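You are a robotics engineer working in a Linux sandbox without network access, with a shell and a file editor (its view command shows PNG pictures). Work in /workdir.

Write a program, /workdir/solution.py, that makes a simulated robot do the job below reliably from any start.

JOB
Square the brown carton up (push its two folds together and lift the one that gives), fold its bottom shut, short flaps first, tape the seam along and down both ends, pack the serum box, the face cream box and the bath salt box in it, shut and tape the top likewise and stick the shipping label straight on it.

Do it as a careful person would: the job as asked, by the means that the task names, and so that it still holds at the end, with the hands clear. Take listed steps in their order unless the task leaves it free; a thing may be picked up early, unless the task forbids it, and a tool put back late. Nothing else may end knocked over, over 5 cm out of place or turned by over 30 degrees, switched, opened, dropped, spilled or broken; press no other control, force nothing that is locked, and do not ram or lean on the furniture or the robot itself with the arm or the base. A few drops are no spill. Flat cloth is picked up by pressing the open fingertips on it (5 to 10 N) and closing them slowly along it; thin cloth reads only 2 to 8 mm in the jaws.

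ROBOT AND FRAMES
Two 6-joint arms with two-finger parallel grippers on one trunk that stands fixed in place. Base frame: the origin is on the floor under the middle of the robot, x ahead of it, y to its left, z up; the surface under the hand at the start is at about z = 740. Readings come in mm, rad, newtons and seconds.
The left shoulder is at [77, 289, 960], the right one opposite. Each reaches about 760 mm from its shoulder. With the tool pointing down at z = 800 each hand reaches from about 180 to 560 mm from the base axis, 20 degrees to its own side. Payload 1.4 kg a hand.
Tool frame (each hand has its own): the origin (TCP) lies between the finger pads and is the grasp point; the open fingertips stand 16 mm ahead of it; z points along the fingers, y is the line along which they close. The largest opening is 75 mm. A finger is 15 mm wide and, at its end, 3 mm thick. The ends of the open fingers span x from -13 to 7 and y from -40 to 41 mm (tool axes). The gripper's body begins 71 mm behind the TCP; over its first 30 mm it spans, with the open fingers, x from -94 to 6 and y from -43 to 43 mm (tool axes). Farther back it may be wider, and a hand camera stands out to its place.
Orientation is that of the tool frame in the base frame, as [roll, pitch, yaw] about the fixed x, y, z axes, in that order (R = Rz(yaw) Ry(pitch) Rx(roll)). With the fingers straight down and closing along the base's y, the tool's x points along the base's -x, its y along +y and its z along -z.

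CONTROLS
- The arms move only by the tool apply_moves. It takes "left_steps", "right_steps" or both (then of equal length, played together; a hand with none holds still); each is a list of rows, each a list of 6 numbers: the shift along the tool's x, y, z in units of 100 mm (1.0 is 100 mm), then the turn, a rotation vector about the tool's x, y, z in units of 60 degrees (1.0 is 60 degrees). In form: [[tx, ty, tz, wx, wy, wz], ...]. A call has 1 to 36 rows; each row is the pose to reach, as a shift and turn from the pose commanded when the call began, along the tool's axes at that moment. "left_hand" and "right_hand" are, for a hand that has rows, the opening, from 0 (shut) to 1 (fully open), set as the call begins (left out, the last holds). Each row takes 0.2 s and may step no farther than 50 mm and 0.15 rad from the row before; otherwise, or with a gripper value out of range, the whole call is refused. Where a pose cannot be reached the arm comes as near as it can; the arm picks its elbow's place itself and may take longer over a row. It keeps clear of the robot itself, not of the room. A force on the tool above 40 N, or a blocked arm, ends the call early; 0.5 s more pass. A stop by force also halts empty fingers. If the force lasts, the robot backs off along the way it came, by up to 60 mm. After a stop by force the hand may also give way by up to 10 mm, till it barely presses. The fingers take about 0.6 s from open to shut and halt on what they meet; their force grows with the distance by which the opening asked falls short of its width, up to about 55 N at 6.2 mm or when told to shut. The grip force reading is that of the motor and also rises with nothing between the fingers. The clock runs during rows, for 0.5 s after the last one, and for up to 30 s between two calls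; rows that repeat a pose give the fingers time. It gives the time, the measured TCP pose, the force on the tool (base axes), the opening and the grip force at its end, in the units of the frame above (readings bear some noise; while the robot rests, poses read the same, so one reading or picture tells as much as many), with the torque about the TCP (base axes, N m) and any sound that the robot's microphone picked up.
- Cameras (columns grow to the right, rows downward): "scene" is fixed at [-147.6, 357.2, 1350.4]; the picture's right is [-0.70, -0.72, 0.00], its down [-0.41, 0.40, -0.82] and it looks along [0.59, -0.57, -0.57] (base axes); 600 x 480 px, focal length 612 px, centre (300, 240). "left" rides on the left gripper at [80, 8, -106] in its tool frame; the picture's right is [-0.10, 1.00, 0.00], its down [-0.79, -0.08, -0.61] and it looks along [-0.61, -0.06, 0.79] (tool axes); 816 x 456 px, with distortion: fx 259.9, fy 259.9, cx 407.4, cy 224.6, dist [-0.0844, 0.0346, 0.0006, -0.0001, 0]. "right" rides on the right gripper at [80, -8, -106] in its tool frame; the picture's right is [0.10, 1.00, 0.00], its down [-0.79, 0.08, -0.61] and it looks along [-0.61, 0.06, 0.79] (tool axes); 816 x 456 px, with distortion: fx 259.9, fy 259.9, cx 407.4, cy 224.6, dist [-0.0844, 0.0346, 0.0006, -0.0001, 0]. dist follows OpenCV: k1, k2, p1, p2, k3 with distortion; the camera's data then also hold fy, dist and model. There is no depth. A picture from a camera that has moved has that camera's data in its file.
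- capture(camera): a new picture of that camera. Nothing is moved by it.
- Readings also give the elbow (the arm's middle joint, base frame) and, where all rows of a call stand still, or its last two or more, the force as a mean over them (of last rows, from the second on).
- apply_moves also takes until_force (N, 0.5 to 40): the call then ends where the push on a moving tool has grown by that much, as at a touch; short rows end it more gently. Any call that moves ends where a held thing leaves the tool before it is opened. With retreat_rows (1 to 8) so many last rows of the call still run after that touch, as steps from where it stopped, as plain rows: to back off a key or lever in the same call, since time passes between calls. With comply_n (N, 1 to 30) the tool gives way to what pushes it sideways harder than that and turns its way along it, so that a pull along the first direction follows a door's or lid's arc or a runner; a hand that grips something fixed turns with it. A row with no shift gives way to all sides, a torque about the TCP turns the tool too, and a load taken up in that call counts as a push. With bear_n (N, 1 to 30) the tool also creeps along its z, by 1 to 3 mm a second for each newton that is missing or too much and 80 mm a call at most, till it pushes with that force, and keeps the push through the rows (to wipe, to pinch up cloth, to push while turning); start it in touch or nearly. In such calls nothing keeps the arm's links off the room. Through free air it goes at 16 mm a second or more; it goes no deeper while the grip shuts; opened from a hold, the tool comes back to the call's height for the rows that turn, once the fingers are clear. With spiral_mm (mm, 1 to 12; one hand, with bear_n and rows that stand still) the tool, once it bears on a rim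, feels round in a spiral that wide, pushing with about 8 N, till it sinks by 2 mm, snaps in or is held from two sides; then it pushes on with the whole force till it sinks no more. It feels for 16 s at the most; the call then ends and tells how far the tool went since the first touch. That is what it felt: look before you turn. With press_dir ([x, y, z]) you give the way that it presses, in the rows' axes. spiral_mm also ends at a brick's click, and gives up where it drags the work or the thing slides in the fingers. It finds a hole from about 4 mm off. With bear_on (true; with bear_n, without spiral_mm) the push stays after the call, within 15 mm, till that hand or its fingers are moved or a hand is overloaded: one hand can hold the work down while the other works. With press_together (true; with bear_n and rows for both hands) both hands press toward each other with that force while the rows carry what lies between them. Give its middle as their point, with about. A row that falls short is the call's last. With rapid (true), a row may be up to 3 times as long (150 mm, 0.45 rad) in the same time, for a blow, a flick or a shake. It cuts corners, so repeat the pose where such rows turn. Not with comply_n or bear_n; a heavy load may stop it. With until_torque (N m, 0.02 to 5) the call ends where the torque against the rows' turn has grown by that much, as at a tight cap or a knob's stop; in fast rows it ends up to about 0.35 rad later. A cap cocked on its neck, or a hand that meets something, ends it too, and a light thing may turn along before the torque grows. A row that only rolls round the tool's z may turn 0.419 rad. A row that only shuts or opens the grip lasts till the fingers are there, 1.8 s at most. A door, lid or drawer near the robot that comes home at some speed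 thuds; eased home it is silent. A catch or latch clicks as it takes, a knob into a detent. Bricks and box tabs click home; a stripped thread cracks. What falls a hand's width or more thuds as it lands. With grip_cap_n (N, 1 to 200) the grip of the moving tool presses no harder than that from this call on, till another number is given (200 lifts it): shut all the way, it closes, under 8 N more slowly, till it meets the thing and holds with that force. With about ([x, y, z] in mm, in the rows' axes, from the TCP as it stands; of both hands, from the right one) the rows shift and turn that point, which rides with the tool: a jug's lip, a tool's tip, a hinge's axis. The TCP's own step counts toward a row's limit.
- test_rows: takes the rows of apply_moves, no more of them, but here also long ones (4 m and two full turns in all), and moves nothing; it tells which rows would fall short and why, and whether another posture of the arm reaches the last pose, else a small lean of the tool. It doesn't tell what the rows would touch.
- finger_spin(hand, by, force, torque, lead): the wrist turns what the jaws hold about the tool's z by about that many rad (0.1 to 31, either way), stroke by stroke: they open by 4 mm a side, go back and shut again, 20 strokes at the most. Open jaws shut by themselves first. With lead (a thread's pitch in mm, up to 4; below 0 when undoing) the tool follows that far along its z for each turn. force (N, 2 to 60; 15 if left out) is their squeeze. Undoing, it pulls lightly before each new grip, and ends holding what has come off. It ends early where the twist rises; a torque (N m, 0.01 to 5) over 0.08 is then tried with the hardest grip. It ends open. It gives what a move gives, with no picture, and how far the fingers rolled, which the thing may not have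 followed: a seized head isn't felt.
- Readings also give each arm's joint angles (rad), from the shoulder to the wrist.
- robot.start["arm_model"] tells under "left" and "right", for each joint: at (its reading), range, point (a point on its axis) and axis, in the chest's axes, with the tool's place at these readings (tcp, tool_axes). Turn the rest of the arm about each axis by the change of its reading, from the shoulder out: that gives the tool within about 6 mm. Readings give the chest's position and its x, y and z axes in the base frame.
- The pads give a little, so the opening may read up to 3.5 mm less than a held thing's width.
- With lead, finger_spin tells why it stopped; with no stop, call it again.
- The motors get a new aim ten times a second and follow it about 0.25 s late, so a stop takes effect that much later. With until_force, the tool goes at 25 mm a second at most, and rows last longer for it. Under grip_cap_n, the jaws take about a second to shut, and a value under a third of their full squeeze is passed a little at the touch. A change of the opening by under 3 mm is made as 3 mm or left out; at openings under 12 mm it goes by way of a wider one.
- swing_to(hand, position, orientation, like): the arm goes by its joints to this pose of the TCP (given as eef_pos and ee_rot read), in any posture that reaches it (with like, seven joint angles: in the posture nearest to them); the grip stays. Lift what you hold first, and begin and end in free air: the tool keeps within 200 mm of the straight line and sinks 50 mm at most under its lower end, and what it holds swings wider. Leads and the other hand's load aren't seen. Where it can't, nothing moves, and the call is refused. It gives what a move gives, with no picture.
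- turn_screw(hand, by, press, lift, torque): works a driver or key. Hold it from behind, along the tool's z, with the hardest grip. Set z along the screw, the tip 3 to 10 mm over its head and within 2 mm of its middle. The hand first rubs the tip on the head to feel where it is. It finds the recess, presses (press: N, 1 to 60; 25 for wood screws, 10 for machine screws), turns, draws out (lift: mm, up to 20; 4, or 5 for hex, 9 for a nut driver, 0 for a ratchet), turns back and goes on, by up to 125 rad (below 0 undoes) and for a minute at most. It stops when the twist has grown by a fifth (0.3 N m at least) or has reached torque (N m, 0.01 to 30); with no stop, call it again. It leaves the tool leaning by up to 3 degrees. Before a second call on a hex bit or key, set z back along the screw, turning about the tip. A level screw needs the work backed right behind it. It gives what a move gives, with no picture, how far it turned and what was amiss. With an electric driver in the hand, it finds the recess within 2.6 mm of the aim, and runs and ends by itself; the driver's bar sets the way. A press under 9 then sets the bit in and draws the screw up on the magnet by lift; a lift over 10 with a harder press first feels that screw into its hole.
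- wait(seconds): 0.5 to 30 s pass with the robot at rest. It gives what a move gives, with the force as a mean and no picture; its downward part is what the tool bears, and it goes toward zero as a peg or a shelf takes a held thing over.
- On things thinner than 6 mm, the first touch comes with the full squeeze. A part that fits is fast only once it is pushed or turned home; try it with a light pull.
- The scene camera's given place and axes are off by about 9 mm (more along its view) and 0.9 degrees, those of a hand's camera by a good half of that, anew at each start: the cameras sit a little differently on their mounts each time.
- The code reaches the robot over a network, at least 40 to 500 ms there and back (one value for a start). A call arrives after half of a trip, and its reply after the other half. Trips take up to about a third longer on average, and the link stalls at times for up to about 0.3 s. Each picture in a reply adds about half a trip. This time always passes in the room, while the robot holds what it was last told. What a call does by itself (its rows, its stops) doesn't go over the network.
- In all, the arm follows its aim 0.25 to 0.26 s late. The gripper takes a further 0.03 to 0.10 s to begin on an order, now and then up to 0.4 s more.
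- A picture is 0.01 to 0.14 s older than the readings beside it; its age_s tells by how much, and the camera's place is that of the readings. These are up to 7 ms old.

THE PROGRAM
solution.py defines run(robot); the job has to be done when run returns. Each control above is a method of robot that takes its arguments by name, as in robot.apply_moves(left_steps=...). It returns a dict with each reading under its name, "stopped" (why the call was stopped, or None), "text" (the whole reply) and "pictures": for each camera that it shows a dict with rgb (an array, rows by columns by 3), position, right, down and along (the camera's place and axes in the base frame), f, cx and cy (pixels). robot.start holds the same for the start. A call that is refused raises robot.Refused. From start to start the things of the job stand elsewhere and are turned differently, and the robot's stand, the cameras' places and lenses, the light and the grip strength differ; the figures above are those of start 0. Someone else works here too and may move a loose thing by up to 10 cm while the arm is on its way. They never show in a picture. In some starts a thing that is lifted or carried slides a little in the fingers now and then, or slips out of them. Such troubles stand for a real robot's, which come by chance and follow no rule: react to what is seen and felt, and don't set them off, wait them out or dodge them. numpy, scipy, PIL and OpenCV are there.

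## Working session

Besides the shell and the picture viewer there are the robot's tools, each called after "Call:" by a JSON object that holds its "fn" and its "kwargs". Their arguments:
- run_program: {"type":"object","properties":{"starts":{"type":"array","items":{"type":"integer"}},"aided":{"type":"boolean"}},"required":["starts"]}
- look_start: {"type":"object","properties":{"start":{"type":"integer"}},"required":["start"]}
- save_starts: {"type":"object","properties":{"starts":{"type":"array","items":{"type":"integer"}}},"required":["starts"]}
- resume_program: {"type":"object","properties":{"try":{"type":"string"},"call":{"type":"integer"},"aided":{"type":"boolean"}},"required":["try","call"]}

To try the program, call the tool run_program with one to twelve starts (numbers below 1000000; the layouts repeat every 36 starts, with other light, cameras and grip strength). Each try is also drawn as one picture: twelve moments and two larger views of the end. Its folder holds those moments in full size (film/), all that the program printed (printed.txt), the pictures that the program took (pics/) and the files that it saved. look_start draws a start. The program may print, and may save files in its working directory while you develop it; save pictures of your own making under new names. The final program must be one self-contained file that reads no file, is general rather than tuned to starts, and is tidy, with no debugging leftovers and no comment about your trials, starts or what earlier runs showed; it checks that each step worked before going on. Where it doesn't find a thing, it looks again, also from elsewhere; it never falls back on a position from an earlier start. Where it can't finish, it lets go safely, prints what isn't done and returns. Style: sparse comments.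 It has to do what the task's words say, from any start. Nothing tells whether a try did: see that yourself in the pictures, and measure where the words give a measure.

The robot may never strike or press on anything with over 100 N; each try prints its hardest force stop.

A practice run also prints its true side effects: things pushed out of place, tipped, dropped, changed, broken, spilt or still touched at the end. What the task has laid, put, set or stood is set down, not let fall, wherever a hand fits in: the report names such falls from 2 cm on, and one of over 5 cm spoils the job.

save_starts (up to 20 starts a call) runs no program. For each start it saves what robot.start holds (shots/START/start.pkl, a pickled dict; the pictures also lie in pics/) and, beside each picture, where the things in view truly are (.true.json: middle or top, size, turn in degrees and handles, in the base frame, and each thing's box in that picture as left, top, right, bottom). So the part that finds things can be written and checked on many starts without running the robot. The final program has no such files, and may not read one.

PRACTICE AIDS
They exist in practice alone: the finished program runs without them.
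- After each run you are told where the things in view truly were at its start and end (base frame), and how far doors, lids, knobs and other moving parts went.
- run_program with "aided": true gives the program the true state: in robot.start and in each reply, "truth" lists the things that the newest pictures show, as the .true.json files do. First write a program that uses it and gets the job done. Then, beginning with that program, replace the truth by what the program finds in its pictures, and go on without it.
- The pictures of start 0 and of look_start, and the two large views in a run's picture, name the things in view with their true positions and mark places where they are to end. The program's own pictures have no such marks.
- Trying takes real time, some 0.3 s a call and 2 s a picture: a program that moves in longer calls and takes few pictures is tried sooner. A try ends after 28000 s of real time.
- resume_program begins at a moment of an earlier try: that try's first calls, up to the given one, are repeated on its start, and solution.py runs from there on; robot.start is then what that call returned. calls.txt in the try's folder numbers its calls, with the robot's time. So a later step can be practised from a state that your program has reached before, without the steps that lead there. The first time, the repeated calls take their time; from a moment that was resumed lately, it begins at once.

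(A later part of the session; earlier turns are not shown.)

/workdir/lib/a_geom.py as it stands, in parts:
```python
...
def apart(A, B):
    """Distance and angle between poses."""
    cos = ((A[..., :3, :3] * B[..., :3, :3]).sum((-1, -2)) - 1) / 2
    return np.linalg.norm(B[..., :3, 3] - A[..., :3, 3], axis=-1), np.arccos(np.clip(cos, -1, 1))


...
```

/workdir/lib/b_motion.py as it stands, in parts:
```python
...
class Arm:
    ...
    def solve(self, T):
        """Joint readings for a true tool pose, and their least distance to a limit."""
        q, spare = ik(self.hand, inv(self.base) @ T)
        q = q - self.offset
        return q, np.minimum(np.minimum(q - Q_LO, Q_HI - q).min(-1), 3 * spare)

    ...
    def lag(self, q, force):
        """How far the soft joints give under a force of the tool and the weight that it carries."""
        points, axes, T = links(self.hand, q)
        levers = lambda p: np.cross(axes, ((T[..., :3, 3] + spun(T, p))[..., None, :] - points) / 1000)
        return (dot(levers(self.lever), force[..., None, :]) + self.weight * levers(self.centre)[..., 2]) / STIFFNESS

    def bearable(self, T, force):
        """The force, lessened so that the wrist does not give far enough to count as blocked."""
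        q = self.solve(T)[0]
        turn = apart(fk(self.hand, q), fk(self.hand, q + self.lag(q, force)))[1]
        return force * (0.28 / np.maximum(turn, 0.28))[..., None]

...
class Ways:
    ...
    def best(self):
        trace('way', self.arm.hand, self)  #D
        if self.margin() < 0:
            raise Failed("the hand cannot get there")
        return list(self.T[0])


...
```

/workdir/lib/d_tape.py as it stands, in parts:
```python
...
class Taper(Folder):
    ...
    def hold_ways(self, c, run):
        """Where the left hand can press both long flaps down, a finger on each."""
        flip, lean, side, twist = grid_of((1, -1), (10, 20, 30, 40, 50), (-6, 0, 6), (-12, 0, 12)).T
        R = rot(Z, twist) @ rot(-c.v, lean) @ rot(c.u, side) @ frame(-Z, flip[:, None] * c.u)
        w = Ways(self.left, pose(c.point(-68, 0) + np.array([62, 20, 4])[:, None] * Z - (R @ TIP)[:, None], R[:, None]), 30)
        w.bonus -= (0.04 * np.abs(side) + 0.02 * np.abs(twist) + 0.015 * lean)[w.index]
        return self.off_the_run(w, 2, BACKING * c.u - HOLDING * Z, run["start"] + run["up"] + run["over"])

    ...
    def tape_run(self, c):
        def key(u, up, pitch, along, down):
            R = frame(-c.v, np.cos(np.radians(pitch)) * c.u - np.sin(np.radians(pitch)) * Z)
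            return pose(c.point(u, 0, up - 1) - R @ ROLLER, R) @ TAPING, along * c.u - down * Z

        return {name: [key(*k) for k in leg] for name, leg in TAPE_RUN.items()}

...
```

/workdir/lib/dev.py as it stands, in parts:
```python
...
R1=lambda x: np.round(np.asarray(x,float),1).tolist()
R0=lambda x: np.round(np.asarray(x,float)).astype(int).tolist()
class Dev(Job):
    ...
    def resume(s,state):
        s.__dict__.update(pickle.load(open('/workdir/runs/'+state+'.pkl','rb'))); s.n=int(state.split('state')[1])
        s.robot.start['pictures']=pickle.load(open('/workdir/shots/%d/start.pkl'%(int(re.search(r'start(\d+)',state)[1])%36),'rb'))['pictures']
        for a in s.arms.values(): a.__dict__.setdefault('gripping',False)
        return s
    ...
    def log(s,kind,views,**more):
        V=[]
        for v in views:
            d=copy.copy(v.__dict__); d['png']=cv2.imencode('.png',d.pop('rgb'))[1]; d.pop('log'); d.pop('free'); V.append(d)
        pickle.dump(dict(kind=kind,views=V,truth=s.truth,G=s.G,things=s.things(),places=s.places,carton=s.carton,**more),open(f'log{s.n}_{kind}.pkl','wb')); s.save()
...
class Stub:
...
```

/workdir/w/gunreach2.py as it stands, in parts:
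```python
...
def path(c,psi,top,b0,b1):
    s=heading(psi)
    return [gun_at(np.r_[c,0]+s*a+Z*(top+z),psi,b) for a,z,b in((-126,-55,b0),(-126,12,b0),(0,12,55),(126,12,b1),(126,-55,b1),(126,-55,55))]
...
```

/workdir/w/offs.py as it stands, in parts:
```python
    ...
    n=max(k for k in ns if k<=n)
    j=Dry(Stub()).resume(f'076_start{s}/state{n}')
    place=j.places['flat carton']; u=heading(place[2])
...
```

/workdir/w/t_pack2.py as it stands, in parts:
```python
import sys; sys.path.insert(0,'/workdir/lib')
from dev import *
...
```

```bash
cd /workdir; cat lib/dev.py; cat lib/j_job.py
```

```text
"""Development-only helpers: logging, truth comparison, dry runs."""
import sys, pickle, time, os, zlib
sys.path.insert(0,'/workdir/w')
from j_job import *
np.set_printoptions(precision=1,suppress=True,linewidth=200)
TRUE={"flat carton":("brown carton",0),"gun":("red tape gun",0),"label":("shipping label",90),**{n:(n,0) for n in SIZES}}
R1=lambda x: np.round(np.asarray(x,float),1).tolist()
R0=lambda x: np.round(np.asarray(x,float)).astype(int).tolist()
class Dev(Job):
    fallback=False; n=0; t=0; G=np.eye(4); truth={}; nview=0
    def __init__(s,robot):
        super().__init__(robot); s.all_truth={t['name']:t for t in robot.start.get('truth',[])}; s.t0=time.time()
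    def logged(s,step=None):
        out,sys.stdout=sys.stdout,open('log.txt','w',buffering=1)
        try: (step or s.run)()
        except BaseException:
            import traceback; print(traceback.format_exc())
        finally: sys.stdout=out
        L=[l for l in open('log.txt').read().split('\n') if any(k in l for k in ('failed','RETRY','MOVED','AGAIN','done','Error'))]
        print(f'calls {s.n} t {s.t} truth used',open('log.txt').read().count('TRUTH USED'),*[l.strip()[:70] for l in L[-5:]],sep=' | ')
    def resume(s,state):
        s.__dict__.update(pickle.load(open('/workdir/runs/'+state+'.pkl','rb'))); s.n=int(state.split('state')[1])
        s.robot.start['pictures']=pickle.load(open('/workdir/shots/%d/start.pkl'%(int(re.search(r'start(\d+)',state)[1])%36),'rb'))['pictures']
        for a in s.arms.values(): a.__dict__.setdefault('gripping',False)
        return s
    def call(s,name,**args):
        r=super().call(name,**args); s.n+=1; s.t=r.get('t',s.t)
        if r.get('truth'): s.truth={**s.truth,**{t['name']:t for t in r['truth']}}; s.all_truth.update(s.truth)
        extra=[l for l in r['text'].split('\n') if l and not l.startswith(('left_','right_','chest','t:','stops so far','stopped')) and 'allow a turn' not in l and name!='capture']
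        extra=[e for e in extra if not e.startswith('heard: rip')]
        if r['stopped'] or extra: print('   #',s.n,r['stopped'] or '',*[e[:160] for e in extra],flush=True)
        return r
    def works(s,name,step):
        print(f'[{s.n}] t={s.t} real={time.time()-s.t0:.0f} cpu={time.process_time():.0f}',end=''); s.save(); return super().works(name,step)
    def save(s):
        if not isinstance(s,Dry): pickle.dump({k:v for k,v in s.__dict__.items() if k not in('robot',)},open(f'state{s.n}.pkl','wb'))
    def look(s,*hands):
        s.truth={}; return super().look(*hands)
    def log(s,kind,views,**more):
        V=[]
        for v in views:
            d=copy.copy(v.__dict__); d['png']=cv2.imencode('.png',d.pop('rgb'))[1]; d.pop('log'); d.pop('free'); V.append(d)
        pickle.dump(dict(kind=kind,views=V,truth=s.truth,G=s.G,things=s.things(),places=s.places,carton=s.carton,**more),open(f'log{s.n}_{kind}.pkl','wb')); s.save()
    def true_place(s,name,truth=None):
        n,d=TRUE[name]; t=(truth or s.truth).get(n)
        if t: return np.r_[put(s.G,t['centre'])[:2],t['yaw']+d+bearing(s.G[:,0])]
    def surveyed(s,found,views):
        N=[n for n in found if s.true_place(n,s.all_truth) is not None and n!='gun' and is_sure(n,*found[n][1:])]
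        if len(N)>1:
            A=np.array([s.true_place(n,s.all_truth)[:2] for n in N]); B=np.array([found[n][0][:2] for n in N]); a,b=A-A.mean(0),B-B.mean(0)
            th=np.degrees(np.arctan2((a[:,0]*b[:,1]-a[:,1]*b[:,0]).sum(),(a*b).sum()))
            s.G=pose(np.r_[B.mean(0),0],rot(Z,th))@pose(np.r_[-A.mean(0),0]); print('    gauge',R0(B.mean(0)-A.mean(0)),R1(th),'edge',s.edge)
        for n,f in found.items():
            t=s.true_place(n,s.all_truth); print('   ',n,R0(f[0]),None if t is None else R1(np.r_[(f[0]-t)[:2],wrap(f[0][2]-t[2],SHAPES[n].period)]),np.round(f[1:],2).tolist())
        s.truth=s.all_truth; s.log('survey',views,edge=s.edge,clutter=s.clutter)
    def spotted(s,name,views,span,turn,p,marks,close=False):
        t=s.true_place(name); s.log('spot',views,name=name,span=span,turn=turn,p=p,marks=marks,true=t); e=None
        if t is not None: e=np.r_[(p-t)[:2],wrap(p[2]-t[2],SHAPES[name].period)]
        print(f'[{s.n}] spot',name,span,R0(p),'err',None if e is None else R0(e),np.round(marks,2).tolist(),flush=True)
        if s.fallback and not close and e is not None and (np.abs(e*[1,1,2]).max()>14 or not is_sure(name,*marks)) and np.abs(t-s.places[name])[:2].max()<span:
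            print('    TRUTH USED'); return p-e,(1,99,1)
        return p,marks
    def true_carton(s,c=None):
        c=c or s.carton; T=s.truth; end='bottom' if c.rim>900 else 'top'
        fl={k:T.get(f'brown carton {k} {end} flap') for k in('left','right','front','back')}; fl={k:t for k,t in fl.items() if t}
        lg=[k for k in('front','back') if k in fl]; sh=[k for k in('left','right') if k in fl]
        if not lg or not sh or len(lg)+len(sh)<3: return None
        piv={k:put(s.G,t['pivot']) for k,t in fl.items()}; ax={k:spun(s.G,t['axis']) for k,t in fl.items()}
        mid=np.mean([piv[k] for k in (lg if len(lg)==2 else sh)],0)
        u=unit(piv['left']-piv['right']) if len(sh)==2 else unit(ax[lg[0]]); u=u*np.sign(u@c.u); yaw=bearing(u); v=heading(yaw+90)
        lying=abs(ax[sh[0]][2])>.3; up=Z if lying else v
        w=unit(piv['front']-piv['back']) if len(lg)==2 else unit(ax[sh[0]]); w=w*np.sign(w@up); shear=np.degrees(np.arcsin(w@u))
        ang=dict(c.angle)
        for k in sh: ang['R' if (piv[k]-mid)@u>0 else 'L']=fl[k]['now']
        for k in lg: ang['B' if (piv[k]-mid)@up>0 else 'F']=fl[k]['now']
        if lying!=isinstance(c,Lying): print('    TRUE lying',lying); return None
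        if lying: mid=mid+(50.5 if len(lg)==2 else 46.5)*v-76.7*w
        elif abs(mid[2]-c.rim)>12: print('    TRUE rim',mid[2]); return None
        return np.r_[mid[:2],yaw,shear,[ang[k] for k in 'LRFB']]
    def tracked(s,views,span,turn,fits):
        c,share,count=max(fits,key=lambda f:f[1]); p=c.state; t=s.true_carton(c); k=c
        for k in [f[0] for f in fits if t is None and type(f[0])!=type(c)][:1]: t=s.true_carton(k)
        s.log('track',views,span=span,turn=turn,p=p,marks=(share,count),true=t,found=c,kind_true=k)
        print(f'[{s.n}] t={s.t} track',type(c).__name__,R0(p),'err',None if t is None else R0(p-t),round(share,2),count,len(fits),flush=True)
        if s.fallback and t is not None and (np.abs((p-t)*[1,1,2,2,.6,.6,.7,.7]).max()>14 or k is not c):
            print('    TRUTH USED'); return k.at(t),1,99
        return c,share,count
    def tape_seen(s,views,seam,ends):
        print(f'[{s.n}] TAPE',np.round([seam,*ends],2).tolist(),flush=True); s.log('tape',views,p=s.carton.state,true=None)
    def confirmed(s,views,p,share,count):
        t=s.true_carton(); s.log('confirm',views,p=p,marks=(share,count),true=t)
        print(f'[{s.n}] confirm',R0((p-s.carton.state)[:3]),round(share,2),count,'true',None if t is None else R0((t-s.carton.state)[:3]),flush=True)
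    def show(s,tag=''):
        o=f'[{s.n}] t={s.t} {tag}'
        for h,a in s.arms.items():
            o+=f' | {h[0]} p={R0(a.at[:3,3])} e={R0(a.at[:3,3]-a.goal[:3,3])}/{np.degrees(apart(a.at,a.goal)[1]):.0f} W={R0(a.exerted())} o={a.opening}'
        print(o.replace(', ',','),flush=True)
    def roller(s,tag):
        c=s.carton; d=put(s.right.at,s.right.lever)-c.point(0,0); G=s.right.at@inv(s.grasp)
        print(f'[{s.n}] {tag} roller',round(d@c.u),round(d@c.v),round(d[2]),'beta',round(np.degrees(np.arctan2(-G[2,0],G[:3,0]@c.u))),'skew',round(np.degrees(np.arcsin(G[:3,2]@c.u))),round(np.degrees(np.arcsin(G[2,2]))),'F',R0(s.right.exerted()@np.c_[c.u,c.v,Z]),flush=True)
class Stub:
    class Refused(Exception): pass
    def __init__(s): s.start=pickle.load(open('/workdir/shots/19/start.pkl','rb'))
class Dry(Dev):
    """no robot: the arms arrive where they're told and the things stay as believed"""
    quiet=True
    def call(s,name,**args):
        s.n+=1
        if name=='apply_moves':
            k=max(len(v) for kk,v in args.items() if kk.endswith('_steps')); s.t=round(s.t+k*.2+.9,1)
            for a in s.arms.values():
                a.q=a.aim; a.opening=a.width
            if s.right.width==0 and s.fake: s.right.opening=s.fake
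            if s.left.width==0 and s.fake: s.left.opening=s.fake
        return {'stopped':None,'text':'heard: rip, snap','pictures':{}}
    fake=0
    def pick(s,hand,name,grasp): s.fake=SIZES[name][1]; super().pick(hand,name,grasp); s.fake=0
    def lead_flaps(s,p): s.fake=3; super().lead_flaps(p); s.fake=0
    def take_gun(s,*g): s.fake=22; super().take_gun(*g); s.fake=0
    def look(s,*hands): s.t+=.5*len(hands); s.nview+=len(hands); return []
    def spot(s,*a,**k): return True
    def glimpse(s,n,*h): s.look(*h); return True
    def track(s,*o,**k): s.sight(corners(*s.carton.bulk()[0],22),**k)
    def check_tape(s): s.track(rise=50,swings=(0,100)); s.taped=True; d=(s.right.goal@s.right.mount)[:3,3]-s.carton.point(0,0); print('    eye',R0([d@s.carton.u,d@s.carton.v,d[2]]))
    def track_squared(s): s.track()
    def approach_carton(s,go,hands): go(); s.look(*hands)
    def find_label(s): s.sight(corners(*s.carton.bulk()[0],0),rise=70); s.label_place=np.r_[s.carton.point(0,37)[:2],s.carton.yaw]
    def show(s,tag=''): pass
    def roller(s,tag): pass
    def survey(s):
        D=pickle.load(open(f'/workdir/w/layout{s.layout}.pkl','rb')); s.places=dict(D['T']); s.edge=D['edge']; s.clutter=D['cl']+[box([500,{0:-944,1:-854,9:-794,17:-896,30:-797,32:-860}.get(int(s.layout),-980)-100,900],np.eye(3),[800,100,700])]
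        s.places['label'][2]=wrap(s.places['label'][2],180)
        s.travel(UNSEEN,**{h:fk(h,SURVEY[-1]) for h in HANDS})
    def curve(s,*a,**k):
        Q,short=super().curve(*a,**k)
        if short>8: print('    CURVE short',round(float(short)),sys._getframe(2).f_code.co_name,sys._getframe(3).f_code.co_name,sys._getframe(4).f_code.co_name)
        return Q,short
if __name__=='__main__':
    for k in sys.argv[1:]:
        print('######## layout',k); j=Dry(Stub()); j.layout=k; j.run(); print('views',j.nview,'calls',j.n,'t',j.t)
from i_label import *


# ---------------------------------------------------------------- the job

class Job(Labeller):
    carried = None

    def pack_all(self):
        for name in PACKED:
            self.pack(name)

    def steps(self):
        return [("finding the things", self.survey),
                ("squaring the carton up", self.square_up),
                ("folding its bottom shut", self.fold_flaps),
                ("taping its bottom", self.tape),
                ("turning it upright", self.turn_over),
                ("packing the boxes", self.pack_all),
                ("folding its top shut", self.fold_flaps),
                ("taping its top", self.tape),
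                ("sticking the label on", self.label)]

    def tidy_up(self):
        """Sets down what the hands hold, puts the gun back and takes the hands away."""
        chores = [("setting the box down", lambda: self.carried and self.box_check(self.carried[1])),
                  ("laying the tape gun down", lambda: len(self.right.held) and (self.back_off(), self.drop_check())),
                  ("putting the tape gun back", lambda: hasattr(self, "gun_home") and self.return_gun()),
                  ("clearing the hands", lambda: self.travel(self.around(), **{h: resting_pose(h) for h in HANDS}))]
        return [name for name, chore in chores if not self.works(name, chore)]

    def works(self, name, step):
        try:
            trace('=====', name)  #D
            step()
            return True
        except (Failed, self.robot.Refused) as why:
            print(f"{name} failed: {why}")
            return False

    def run(self):
        steps = self.steps()
        while steps and self.works(*steps[0]):
            steps.pop(0)
        if steps:
            self.works("letting go", self.withdraw)
        undone = [name for name, _ in steps] + self.tidy_up()
        print("not done: " + ", ".join(undone) if undone else "done")


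def run(robot):
    Job(robot).run()
```

```bash
cd /workdir; ls runs/092_start4 | head -50 | tr '\n' ' '; sed -n 158,166p runs/092_start4/calls.txt | cut -c1-700; grep -h "blocked" runs/09[012]*/log.txt | grep "#" | sed 's/# [0-9]* //; s/row [0-9]*//' | sort | uniq -c; grep -H " held |" runs/09[12]*/log.txt | cut -c1-120
```

```text
calls.txt film film.png log.txt log101_track.pkl log105_confirm.pkl log115_track.pkl log118_confirm.pkl log129_track.pkl log131_confirm.pkl log141_track.pkl log143_confirm.pkl log153_track.pkl log155_spot.pkl log160_confirm.pkl log176_tape.pkl log176_track.pkl log178_spot.pkl log183_confirm.pkl log199_tape.pkl log199_track.pkl log201_confirm.pkl log210_track.pkl log212_spot.pkl log217_confirm.pkl log233_tape.pkl log233_track.pkl log235_spot.pkl log240_confirm.pkl log256_tape.pkl log256_track.pkl log261_spot.pkl log273_spot.pkl log275_spot.pkl log284_spot.pkl log28_survey.pkl log30_spot.pkl log39_spot.pkl log41_spot.pkl log52_spot.pkl log60_spot.pkl log63_spot.pkl log72_spot.pkl log75_spot.pkl log91_track.pkl log93_confirm.pkl pics printed.txt solution.py state0.pkl 158 352.3 s apply_moves
159 356.3 s apply_moves
160 356.5 s capture
161 358.6 s apply_moves
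162 360.5 s apply_moves
163 361.4 s swing_to
164 362.4 s swing_to
165 363.7 s apply_moves
166 365.0 s apply_moves
     16    stopped in  (left hand): the arm was blocked (hand on something outside); the commanded pose is now the measured one
      1    stopped in  (right hand): the arm was blocked (forearm on something outside); the commanded pose is now the measured one the right forearm leant on something, up to 24 N
      1    stopped in  (right hand): the arm was blocked; the commanded pose is now the measured one
      1    stopped in  (right hand): the arm was blocked; the commanded pose is now the measured one the right forearm leant on something, up to 10 N
      1    stopped in  (right hand): the arm was blocked; the commanded pose is now the measured one the right forearm leant on something, up to 11 N
      1    stopped in  (right hand): the arm was blocked; the commanded pose is now the measured one the right forearm leant on something, up to 17 N
      2    stopped in  (right hand): the arm was blocked; the commanded pose is now the measured one the right forearm leant on something, up to 19 N
      1    stopped in  (right hand): the arm was blocked; the commanded pose is now the measured one the right forearm leant on something, up to 28 N
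      1    stopped in  (right hand): the arm was blocked; the commanded pose is now the measured one the right forearm leant on something, up to 34 N
runs/091_start17/log.txt:[99] t=253.6 flap held | l p=[470,-87,973] e=[-1,0,-3]/1 W=[-1,1,1] o=2.6 | r p=[301,-380,983] 
runs/091_start17/log.txt:[112] t=290.2 flap held | l p=[338,-203,977] e=[0,0,1]/0 W=[0,0,0] o=2.6 | r p=[302,-380,979] e
runs/091_start17/log.txt:[129] t=337.6 held | l p=[419,-165,928] e=[1,0,-4]/0 W=[-1,1,-9] o=26.3 | r p=[314,-716,840] e=
runs/091_start17/log.txt:[153] t=393.2 held | l p=[403,-141,930] e=[-4,4,-4]/2 W=[0,-1,-12] o=25.5 | r p=[317,-713,840] 
runs/091_start23/log.txt:[203] t=446.8 flap held | l p=[459,-114,974] e=[0,0,-2]/0 W=[0,1,0] o=2.7 | r p=[298,-379,978] 
runs/091_start23/log.txt:[215] t=480.1 flap held | l p=[315,-228,976] e=[0,0,-1]/0 W=[-1,1,0] o=2.7 | r p=[301,-380,981]
runs/091_start23/log.txt:[232] t=522.1 held | l p=[402,-194,931] e=[0,-2,-1]/1 W=[-1,1,-10] o=26.2 | r p=[269,-750,841] 
runs/091_start23/log.txt:[256] t=576.6 held | l p=[385,-172,934] e=[-4,1,1]/0 W=[0,-1,-12] o=26.6 | r p=[268,-749,839] e
runs/092_start0/log.txt:[149] t=319.2 flap held | l p=[465,-85,975] e=[0,-1,0]/0 W=[-1,1,0] o=2.5 | r p=[299,-380,978] e
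runs/092_start0/log.txt:[162] t=348.9 flap held | l p=[334,-210,976] e=[1,1,-1]/0 W=[-1,1,0] o=2.5 | r p=[301,-379,976] 
runs/092_start0/log.txt:[259] t=540.1 held | l p=[410,-159,934] e=[-2,1,0]/1 W=[2,-2,-13] o=25.4 | r p=[283,-772,841] e=
runs/092_start0/log.txt:[419] t=882.5 flap held | l p=[466,-77,902] e=[0,-2,-1]/0 W=[-2,2,1] o=2.5 | r p=[301,-381,980] 
runs/092_start0/log.txt:[432] t=914.1 flap held | l p=[337,-195,901] e=[1,1,-2]/0 W=[0,0,0] o=2.7 | r p=[301,-380,980] e
runs/092_start0/log.txt:[449] t=951.5 held | l p=[414,-153,859] e=[-4,1,-1]/1 W=[2,-2,-13] o=26.3 | r p=[283,-774,840] e
runs/092_start11/log.txt:[128] t=298.4 flap held | l p=[467,-79,974] e=[1,1,-1]/0 W=[0,0,0] o=2.8 | r p=[299,-380,977] e
runs/092_start11/log.txt:[140] t=330.1 flap held | l p=[325,-204,975] e=[0,0,-2]/0 W=[0,1,0] o=2.5 | r p=[300,-381,979] 
runs/092_start11/log.txt:[157] t=369.8 held | l p=[407,-159,934] e=[-2,1,0]/0 W=[2,-2,-13] o=25.0 | r p=[277,-744,839] e
runs/092_start11/log.txt:[299] t=685.3 flap held | l p=[462,-78,902] e=[-1,-1,-1]/0 W=[-1,1,0] o=2.5 | r p=[298,-381,977
runs/092_start11/log.txt:[313] t=713.1 flap held | l p=[426,-111,891] e=[1,1,0]/0 W=[-1,0,0] o=2.5 | r p=[298,-379,981] 
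runs/092_start11/log.txt:[327] t=739.0 flap held | l p=[333,-201,902] e=[0,1,-1]/0 W=[0,0,0] o=2.8 | r p=[299,-380,981] 
runs/092_start11/log.txt:[344] t=776.9 held | l p=[414,-157,858] e=[0,2,-2]/1 W=[2,-3,-12] o=25.5 | r p=[278,-740,840] e
runs/092_start17/log.txt:[100] t=249.9 flap held | l p=[472,-88,973] e=[-1,-1,-3]/0 W=[-1,1,1] o=2.6 | r p=[301,-381,980
runs/092_start17/log.txt:[112] t=284.6 flap held | l p=[335,-207,977] e=[0,1,1]/0 W=[1,-1,0] o=2.6 | r p=[301,-381,979] 
runs/092_start17/log.txt:[195] t=471.7 held | l p=[411,-161,934] e=[0,1,0]/1 W=[1,-2,-13] o=26.0 | r p=[313,-737,842] e=
runs/092_start17/log.txt:[393] t=938.7 flap held | l p=[464,-82,901] e=[0,-1,-1]/0 W=[-2,2,1] o=2.6 | r p=[299,-381,979]
runs/092_start17/log.txt:[406] t=974.4 flap held | l p=[339,-202,901] e=[1,0,-1]/0 W=[-1,2,1] o=2.9 | r p=[300,-380,980]
runs/092_start17/log.txt:[423] t=1014.2 held | l p=[414,-157,858] e=[-3,1,-2]/1 W=[2,-2,-13] o=26.0 | r p=[316,-737,841]
runs/092_start17/log.txt:[467] t=1095.8 held | l p=[416,-152,858] e=[-3,4,-2]/1 W=[2,-3,-13] o=26.8 | r p=[314,-747,840]
runs/092_start23/log.txt:[136] t=299.6 flap held | l p=[460,-114,975] e=[-1,-1,-1]/0 W=[-1,1,0] o=2.7 | r p=[298,-379,97
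runs/092_start23/log.txt:[148] t=329.1 flap held | l p=[318,-233,976] e=[1,0,0]/0 W=[-1,1,1] o=2.7 | r p=[301,-380,981] 
runs/092_start3/log.txt:[115] t=283.7 flap held | l p=[472,-91,976] e=[0,-1,0]/0 W=[-1,1,0] o=2.5 | r p=[300,-381,982] e
runs/092_start3/log.txt:[127] t=316.7 flap held | l p=[334,-207,975] e=[2,1,-1]/0 W=[-2,2,0] o=2.5 | r p=[301,-381,979] 
runs/092_start3/log.txt:[190] t=458.9 held | l p=[405,-157,931] e=[-5,0,-3]/1 W=[2,-2,-12] o=26.6 | r p=[297,-734,840] e
runs/092_start32/log.txt:[171] t=331.6 flap held | l p=[473,-88,973] e=[0,-1,-2]/1 W=[-2,2,1] o=2.6 | r p=[304,-380,983]
runs/092_start32/log.txt:[183] t=361.3 flap held | l p=[332,-210,974] e=[-1,0,-2]/0 W=[0,0,0] o=2.6 | r p=[303,-379,981]
runs/092_start32/log.txt:[223] t=439.4 held | l p=[408,-159,935] e=[-1,4,1]/1 W=[2,-3,-13] o=25.7 | r p=[365,-659,839] e
runs/092_start32/log.txt:[496] t=992.8 flap held | l p=[468,-80,903] e=[0,-1,1]/0 W=[0,0,0] o=2.6 | r p=[300,-379,979] e
runs/092_start32/log.txt:[508] t=1021.2 flap held | l p=[358,-221,905] e=[1,-1,2]/0 W=[-1,1,0] o=2.6 | r p=[301,-381,980
runs/092_start32/log.txt:[526] t=1063.0 held | l p=[428,-161,861] e=[-1,2,1]/1 W=[2,-3,-13] o=25.7 | r p=[363,-659,840] 
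runs/092_start4/log.txt:[133] t=292.7 flap held | l p=[463,-134,975] e=[0,-3,-1]/0 W=[-2,3,1] o=2.8 | r p=[298,-381,978]
runs/092_start4/log.txt:[145] t=321.2 flap held | l p=[326,-240,978] e=[3,-1,0]/0 W=[-2,3,1] o=2.6 | r p=[301,-381,981] 
runs/092_start5/log.txt:[113] t=286.3 flap held | l p=[471,-84,975] e=[-1,1,-1]/0 W=[1,-2,0] o=2.6 | r p=[298,-380,977] 
runs/092_start5/log.txt:[126] t=320.9 flap held | l p=[337,-202,975] e=[0,0,-1]/0 W=[0,0,0] o=2.6 | r p=[300,-381,979] e
runs/092_start5/log.txt:[144] t=368.6 held | l p=[417,-165,929] e=[-3,-4,-3]/1 W=[1,0,-10] o=25.5 | r p=[281,-569,843] e
runs/092_start5/log.txt:[168] t=423.8 held | l p=[396,-137,930] e=[-6,4,-4]/1 W=[2,-3,-13] o=25.5 | r p=[287,-570,841] e
runs/092_start5/log.txt:[335] t=825.0 flap held | l p=[465,-77,901] e=[0,0,0]/0 W=[0,0,0] o=2.6 | r p=[300,-380,980] e=[
runs/092_start5/log.txt:[360] t=880.9 flap held | l p=[424,-106,891] e=[0,1,-1]/0 W=[0,0,0] o=2.6 | r p=[300,-380,981] e
runs/092_start5/log.txt:[385] t=933.5 flap held | l p=[427,-109,889] e=[1,1,-2]/0 W=[-1,1,0] o=2.6 | r p=[301,-380,981] 
runs/092_start5/log.txt:[399] t=963.8 flap held | l p=[335,-200,902] e=[1,0,0]/0 W=[-1,1,0] o=2.6 | r p=[301,-380,981] e
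runs/092_start5/log.txt:[416] t=1007.2 held | l p=[413,-155,856] e=[-3,3,-4]/1 W=[2,-3,-12] o=25.5 | r p=[290,-569,844] 
runs/092_start8/log.txt:[122] t=262.6 flap held | l p=[479,-84,976] e=[2,0,0]/0 W=[-1,1,1] o=2.7 | r p=[302,-381,979] e=
runs/092_start8/log.txt:[134] t=296.2 flap held | l p=[336,-203,975] e=[0,1,-1]/0 W=[0,0,0] o=2.7 | r p=[301,-380,979] e
runs/092_start9/log.txt:[145] t=313.1 flap held | l p=[473,-84,974] e=[1,0,-1]/0 W=[-1,1,0] o=2.6 | r p=[297,-380,978] e
runs/092_start9/log.txt:[157] t=346.0 flap held | l p=[337,-203,976] e=[0,1,0]/0 W=[0,0,0] o=2.5 | r p=[301,-381,980] e=
runs/092_start9/log.txt:[174] t=393.2 held | l p=[421,-164,930] e=[-1,-5,-2]/1 W=[0,1,-10] o=26.4 | r p=[323,-607,844] e
runs/092_start9/log.txt:[198] t=447.6 held | l p=[402,-145,933] e=[-4,1,-1]/0 W=[2,-2,-13] o=26.5 | r p=[324,-606,843] e
runs/092_start9/log.txt:[358] t=838.6 flap held | l p=[475,-81,900] e=[-1,0,-2]/0 W=[-1,1,0] o=2.5 | r p=[300,-381,979] 
runs/092_start9/log.txt:[371] t=866.7 flap held | l p=[437,-108,893] e=[2,0,0]/0 W=[-2,1,0] o=2.6 | r p=[300,-381,981] e
runs/092_start9/log.txt:[385] t=896.4 flap held | l p=[342,-200,904] e=[0,0,1]/0 W=[1,-1,0] o=2.6 | r p=[300,-380,980] e
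runs/092_start9/log.txt:[402] t=935.9 held | l p=[422,-159,858] e=[-3,1,-2]/1 W=[2,-3,-13] o=26.3 | r p=[325,-605,841] e
```

```bash
cd /workdir/w; cat > t_hold.py <<'E'
import sys,re,glob; sys.path.insert(0,'/workdir/lib')
from dev import *
import io,contextlib
for run in sorted(glob.glob('/workdir/runs/092_*')):
    L=open(run+'/log.txt').read().split('\n')
    for i,l in enumerate(L):
        if 'halfway' in l:
            n=int(l[1:l.index(']')])-1
            j=Dev(Stub()).resume(run.split('/')[-1]+f'/state{n}')
            c=j.carton
            with contextlib.redirect_stdout(io.StringIO()):
                a,h,down=j.hold_ways(c,j.tape_run(c)).best()
            f=j.left.bearable(down,BACKING*c.u-HOLDING*Z); q=j.left.solve(down)[0]; lag=j.left.lag(q,f)
            mm,rad=apart(fk('left',q),fk('left',q+lag))
            print(run[-7:],n,'BLOCK' if 'blocked' in L[i+1] else 'ok   ',round(c.rim),'F',R1(f),'lag',round(float(mm)),round(float(rad),3),np.round(lag,3).tolist(),'lean',R0(np.degrees(np.arccos(-down[2,2]))),'x.u',R1(down[:3,0]@c.u))
E
python t_hold.py
```

```text
_start0 177 BLOCK 917 F [1.6, -1.7, -11.8] lag 97 0.28 [-0.001, 0.083, 0.053, 0.143, -0.006, -0.001] lean 50 x.u -0.6
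_start0 200 BLOCK 917 F [1.7, -1.7, -11.9] lag 97 0.28 [-0.002, 0.083, 0.053, 0.143, -0.008, -0.001] lean 50 x.u -0.6
_start0 223 BLOCK 917 F [1.7, -1.7, -11.9] lag 97 0.28 [-0.002, 0.083, 0.053, 0.143, -0.008, -0.001] lean 50 x.u -0.6
_start0 257 ok    917 F [1.8, -1.8, -12.5] lag 87 0.245 [-0.002, 0.087, 0.052, 0.105, 0.015, -0.006] lean 40 x.u -0.8
_start0 447 ok    843 F [1.6, -1.9, -12.5] lag 87 0.236 [-0.001, 0.085, 0.049, 0.102, -0.002, -0.001] lean 40 x.u -0.8
start11 155 ok    917 F [1.7, -1.8, -12.5] lag 88 0.248 [-0.002, 0.088, 0.053, 0.107, -0.007, 0.001] lean 40 x.u -0.8
start11 342 ok    843 F [1.7, -1.8, -12.5] lag 90 0.243 [-0.002, 0.086, 0.05, 0.107, -0.006, 0.001] lean 40 x.u -0.8
start17 147 BLOCK 917 F [1.6, -1.8, -12.0] lag 98 0.28 [-0.002, 0.085, 0.054, 0.141, -0.0, -0.002] lean 50 x.u -0.6
start17 170 BLOCK 917 F [1.7, -1.8, -12.1] lag 97 0.28 [-0.002, 0.084, 0.054, 0.142, -0.001, -0.002] lean 50 x.u -0.6
start17 193 ok    917 F [1.7, -1.8, -12.5] lag 84 0.236 [-0.002, 0.087, 0.052, 0.097, 0.002, -0.002] lean 40 x.u -0.8
start17 421 ok    843 F [1.7, -1.9, -12.5] lag 86 0.231 [-0.001, 0.085, 0.049, 0.097, 0.004, -0.002] lean 40 x.u -0.8
start17 465 ok    843 F [1.7, -1.9, -12.5] lag 86 0.231 [-0.001, 0.085, 0.048, 0.097, 0.005, -0.002] lean 40 x.u -0.8
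start23 164 BLOCK 917 F [1.5, -1.9, -11.9] lag 99 0.28 [-0.001, 0.086, 0.054, 0.14, -0.004, -0.001] lean 50 x.u -0.6
start23 188 BLOCK 917 F [1.5, -1.8, -12.0] lag 99 0.28 [-0.002, 0.086, 0.054, 0.14, -0.006, -0.001] lean 50 x.u -0.6
start23 211 BLOCK 917 F [1.5, -1.8, -12.0] lag 98 0.28 [-0.002, 0.086, 0.054, 0.14, -0.006, -0.001] lean 50 x.u -0.6
start23 234 BLOCK 917 F [1.5, -1.8, -12.1] lag 98 0.28 [-0.002, 0.085, 0.054, 0.141, -0.006, -0.001] lean 50 x.u -0.6
_start3 142 BLOCK 917 F [1.7, -1.8, -12.1] lag 97 0.28 [-0.001, 0.085, 0.054, 0.141, -0.006, -0.001] lean 50 x.u -0.6
_start3 165 BLOCK 917 F [1.7, -1.8, -12.2] lag 97 0.28 [-0.002, 0.084, 0.054, 0.141, -0.007, -0.001] lean 50 x.u -0.6
_start3 188 ok    917 F [1.7, -1.8, -12.5] lag 83 0.233 [-0.002, 0.086, 0.051, 0.096, -0.005, -0.001] lean 40 x.u -0.8
start32 198 BLOCK 917 F [1.7, -1.8, -12.5] lag 97 0.279 [-0.001, 0.086, 0.054, 0.138, 0.002, -0.003] lean 50 x.u -0.6
start32 221 ok    917 F [1.7, -1.8, -12.5] lag 80 0.223 [-0.001, 0.085, 0.05, 0.088, 0.004, -0.003] lean 40 x.u -0.8
start32 524 ok    843 F [1.9, -1.7, -12.5] lag 83 0.22 [-0.003, 0.085, 0.048, 0.087, 0.002, -0.003] lean 40 x.u -0.8
_start4 160 BLOCK 917 F [1.4, -1.9, -11.8] lag 100 0.28 [-0.001, 0.087, 0.054, 0.139, 0.0, -0.003] lean 50 x.u -0.6
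_start4 183 BLOCK 917 F [1.4, -1.9, -11.8] lag 100 0.28 [-0.001, 0.086, 0.054, 0.14, 0.001, -0.003] lean 50 x.u -0.6
_start4 217 BLOCK 917 F [1.4, -1.8, -11.7] lag 101 0.28 [-0.001, 0.087, 0.054, 0.139, -0.0, -0.003] lean 50 x.u -0.6
_start4 240 BLOCK 917 F [1.4, -1.9, -11.8] lag 101 0.28 [-0.001, 0.087, 0.054, 0.139, 0.0, -0.003] lean 50 x.u -0.6
_start5 142 ok    917 F [1.4, -1.6, -10.6] lag 98 0.28 [-0.001, 0.078, 0.051, 0.151, -0.0, -0.001] lean 50 x.u -0.6
_start5 166 ok    917 F [1.6, -1.9, -12.5] lag 95 0.276 [-0.001, 0.088, 0.056, 0.132, 0.001, -0.001] lean 40 x.u -0.8
_start5 414 ok    843 F [1.7, -1.8, -12.5] lag 100 0.274 [-0.002, 0.089, 0.053, 0.132, -0.001, -0.001] lean 40 x.u -0.8
_start9 172 ok    917 F [1.5, -1.7, -11.1] lag 98 0.28 [-0.002, 0.08, 0.052, 0.148, -0.004, -0.001] lean 50 x.u -0.6
_start9 196 ok    917 F [1.7, -1.8, -12.5] lag 90 0.26 [-0.002, 0.087, 0.054, 0.119, -0.004, -0.001] lean 40 x.u -0.8
_start9 400 ok    843 F [1.6, -1.9, -12.5] lag 96 0.259 [-0.001, 0.088, 0.052, 0.119, -0.001, -0.001] lean 40 x.u -0.8
```

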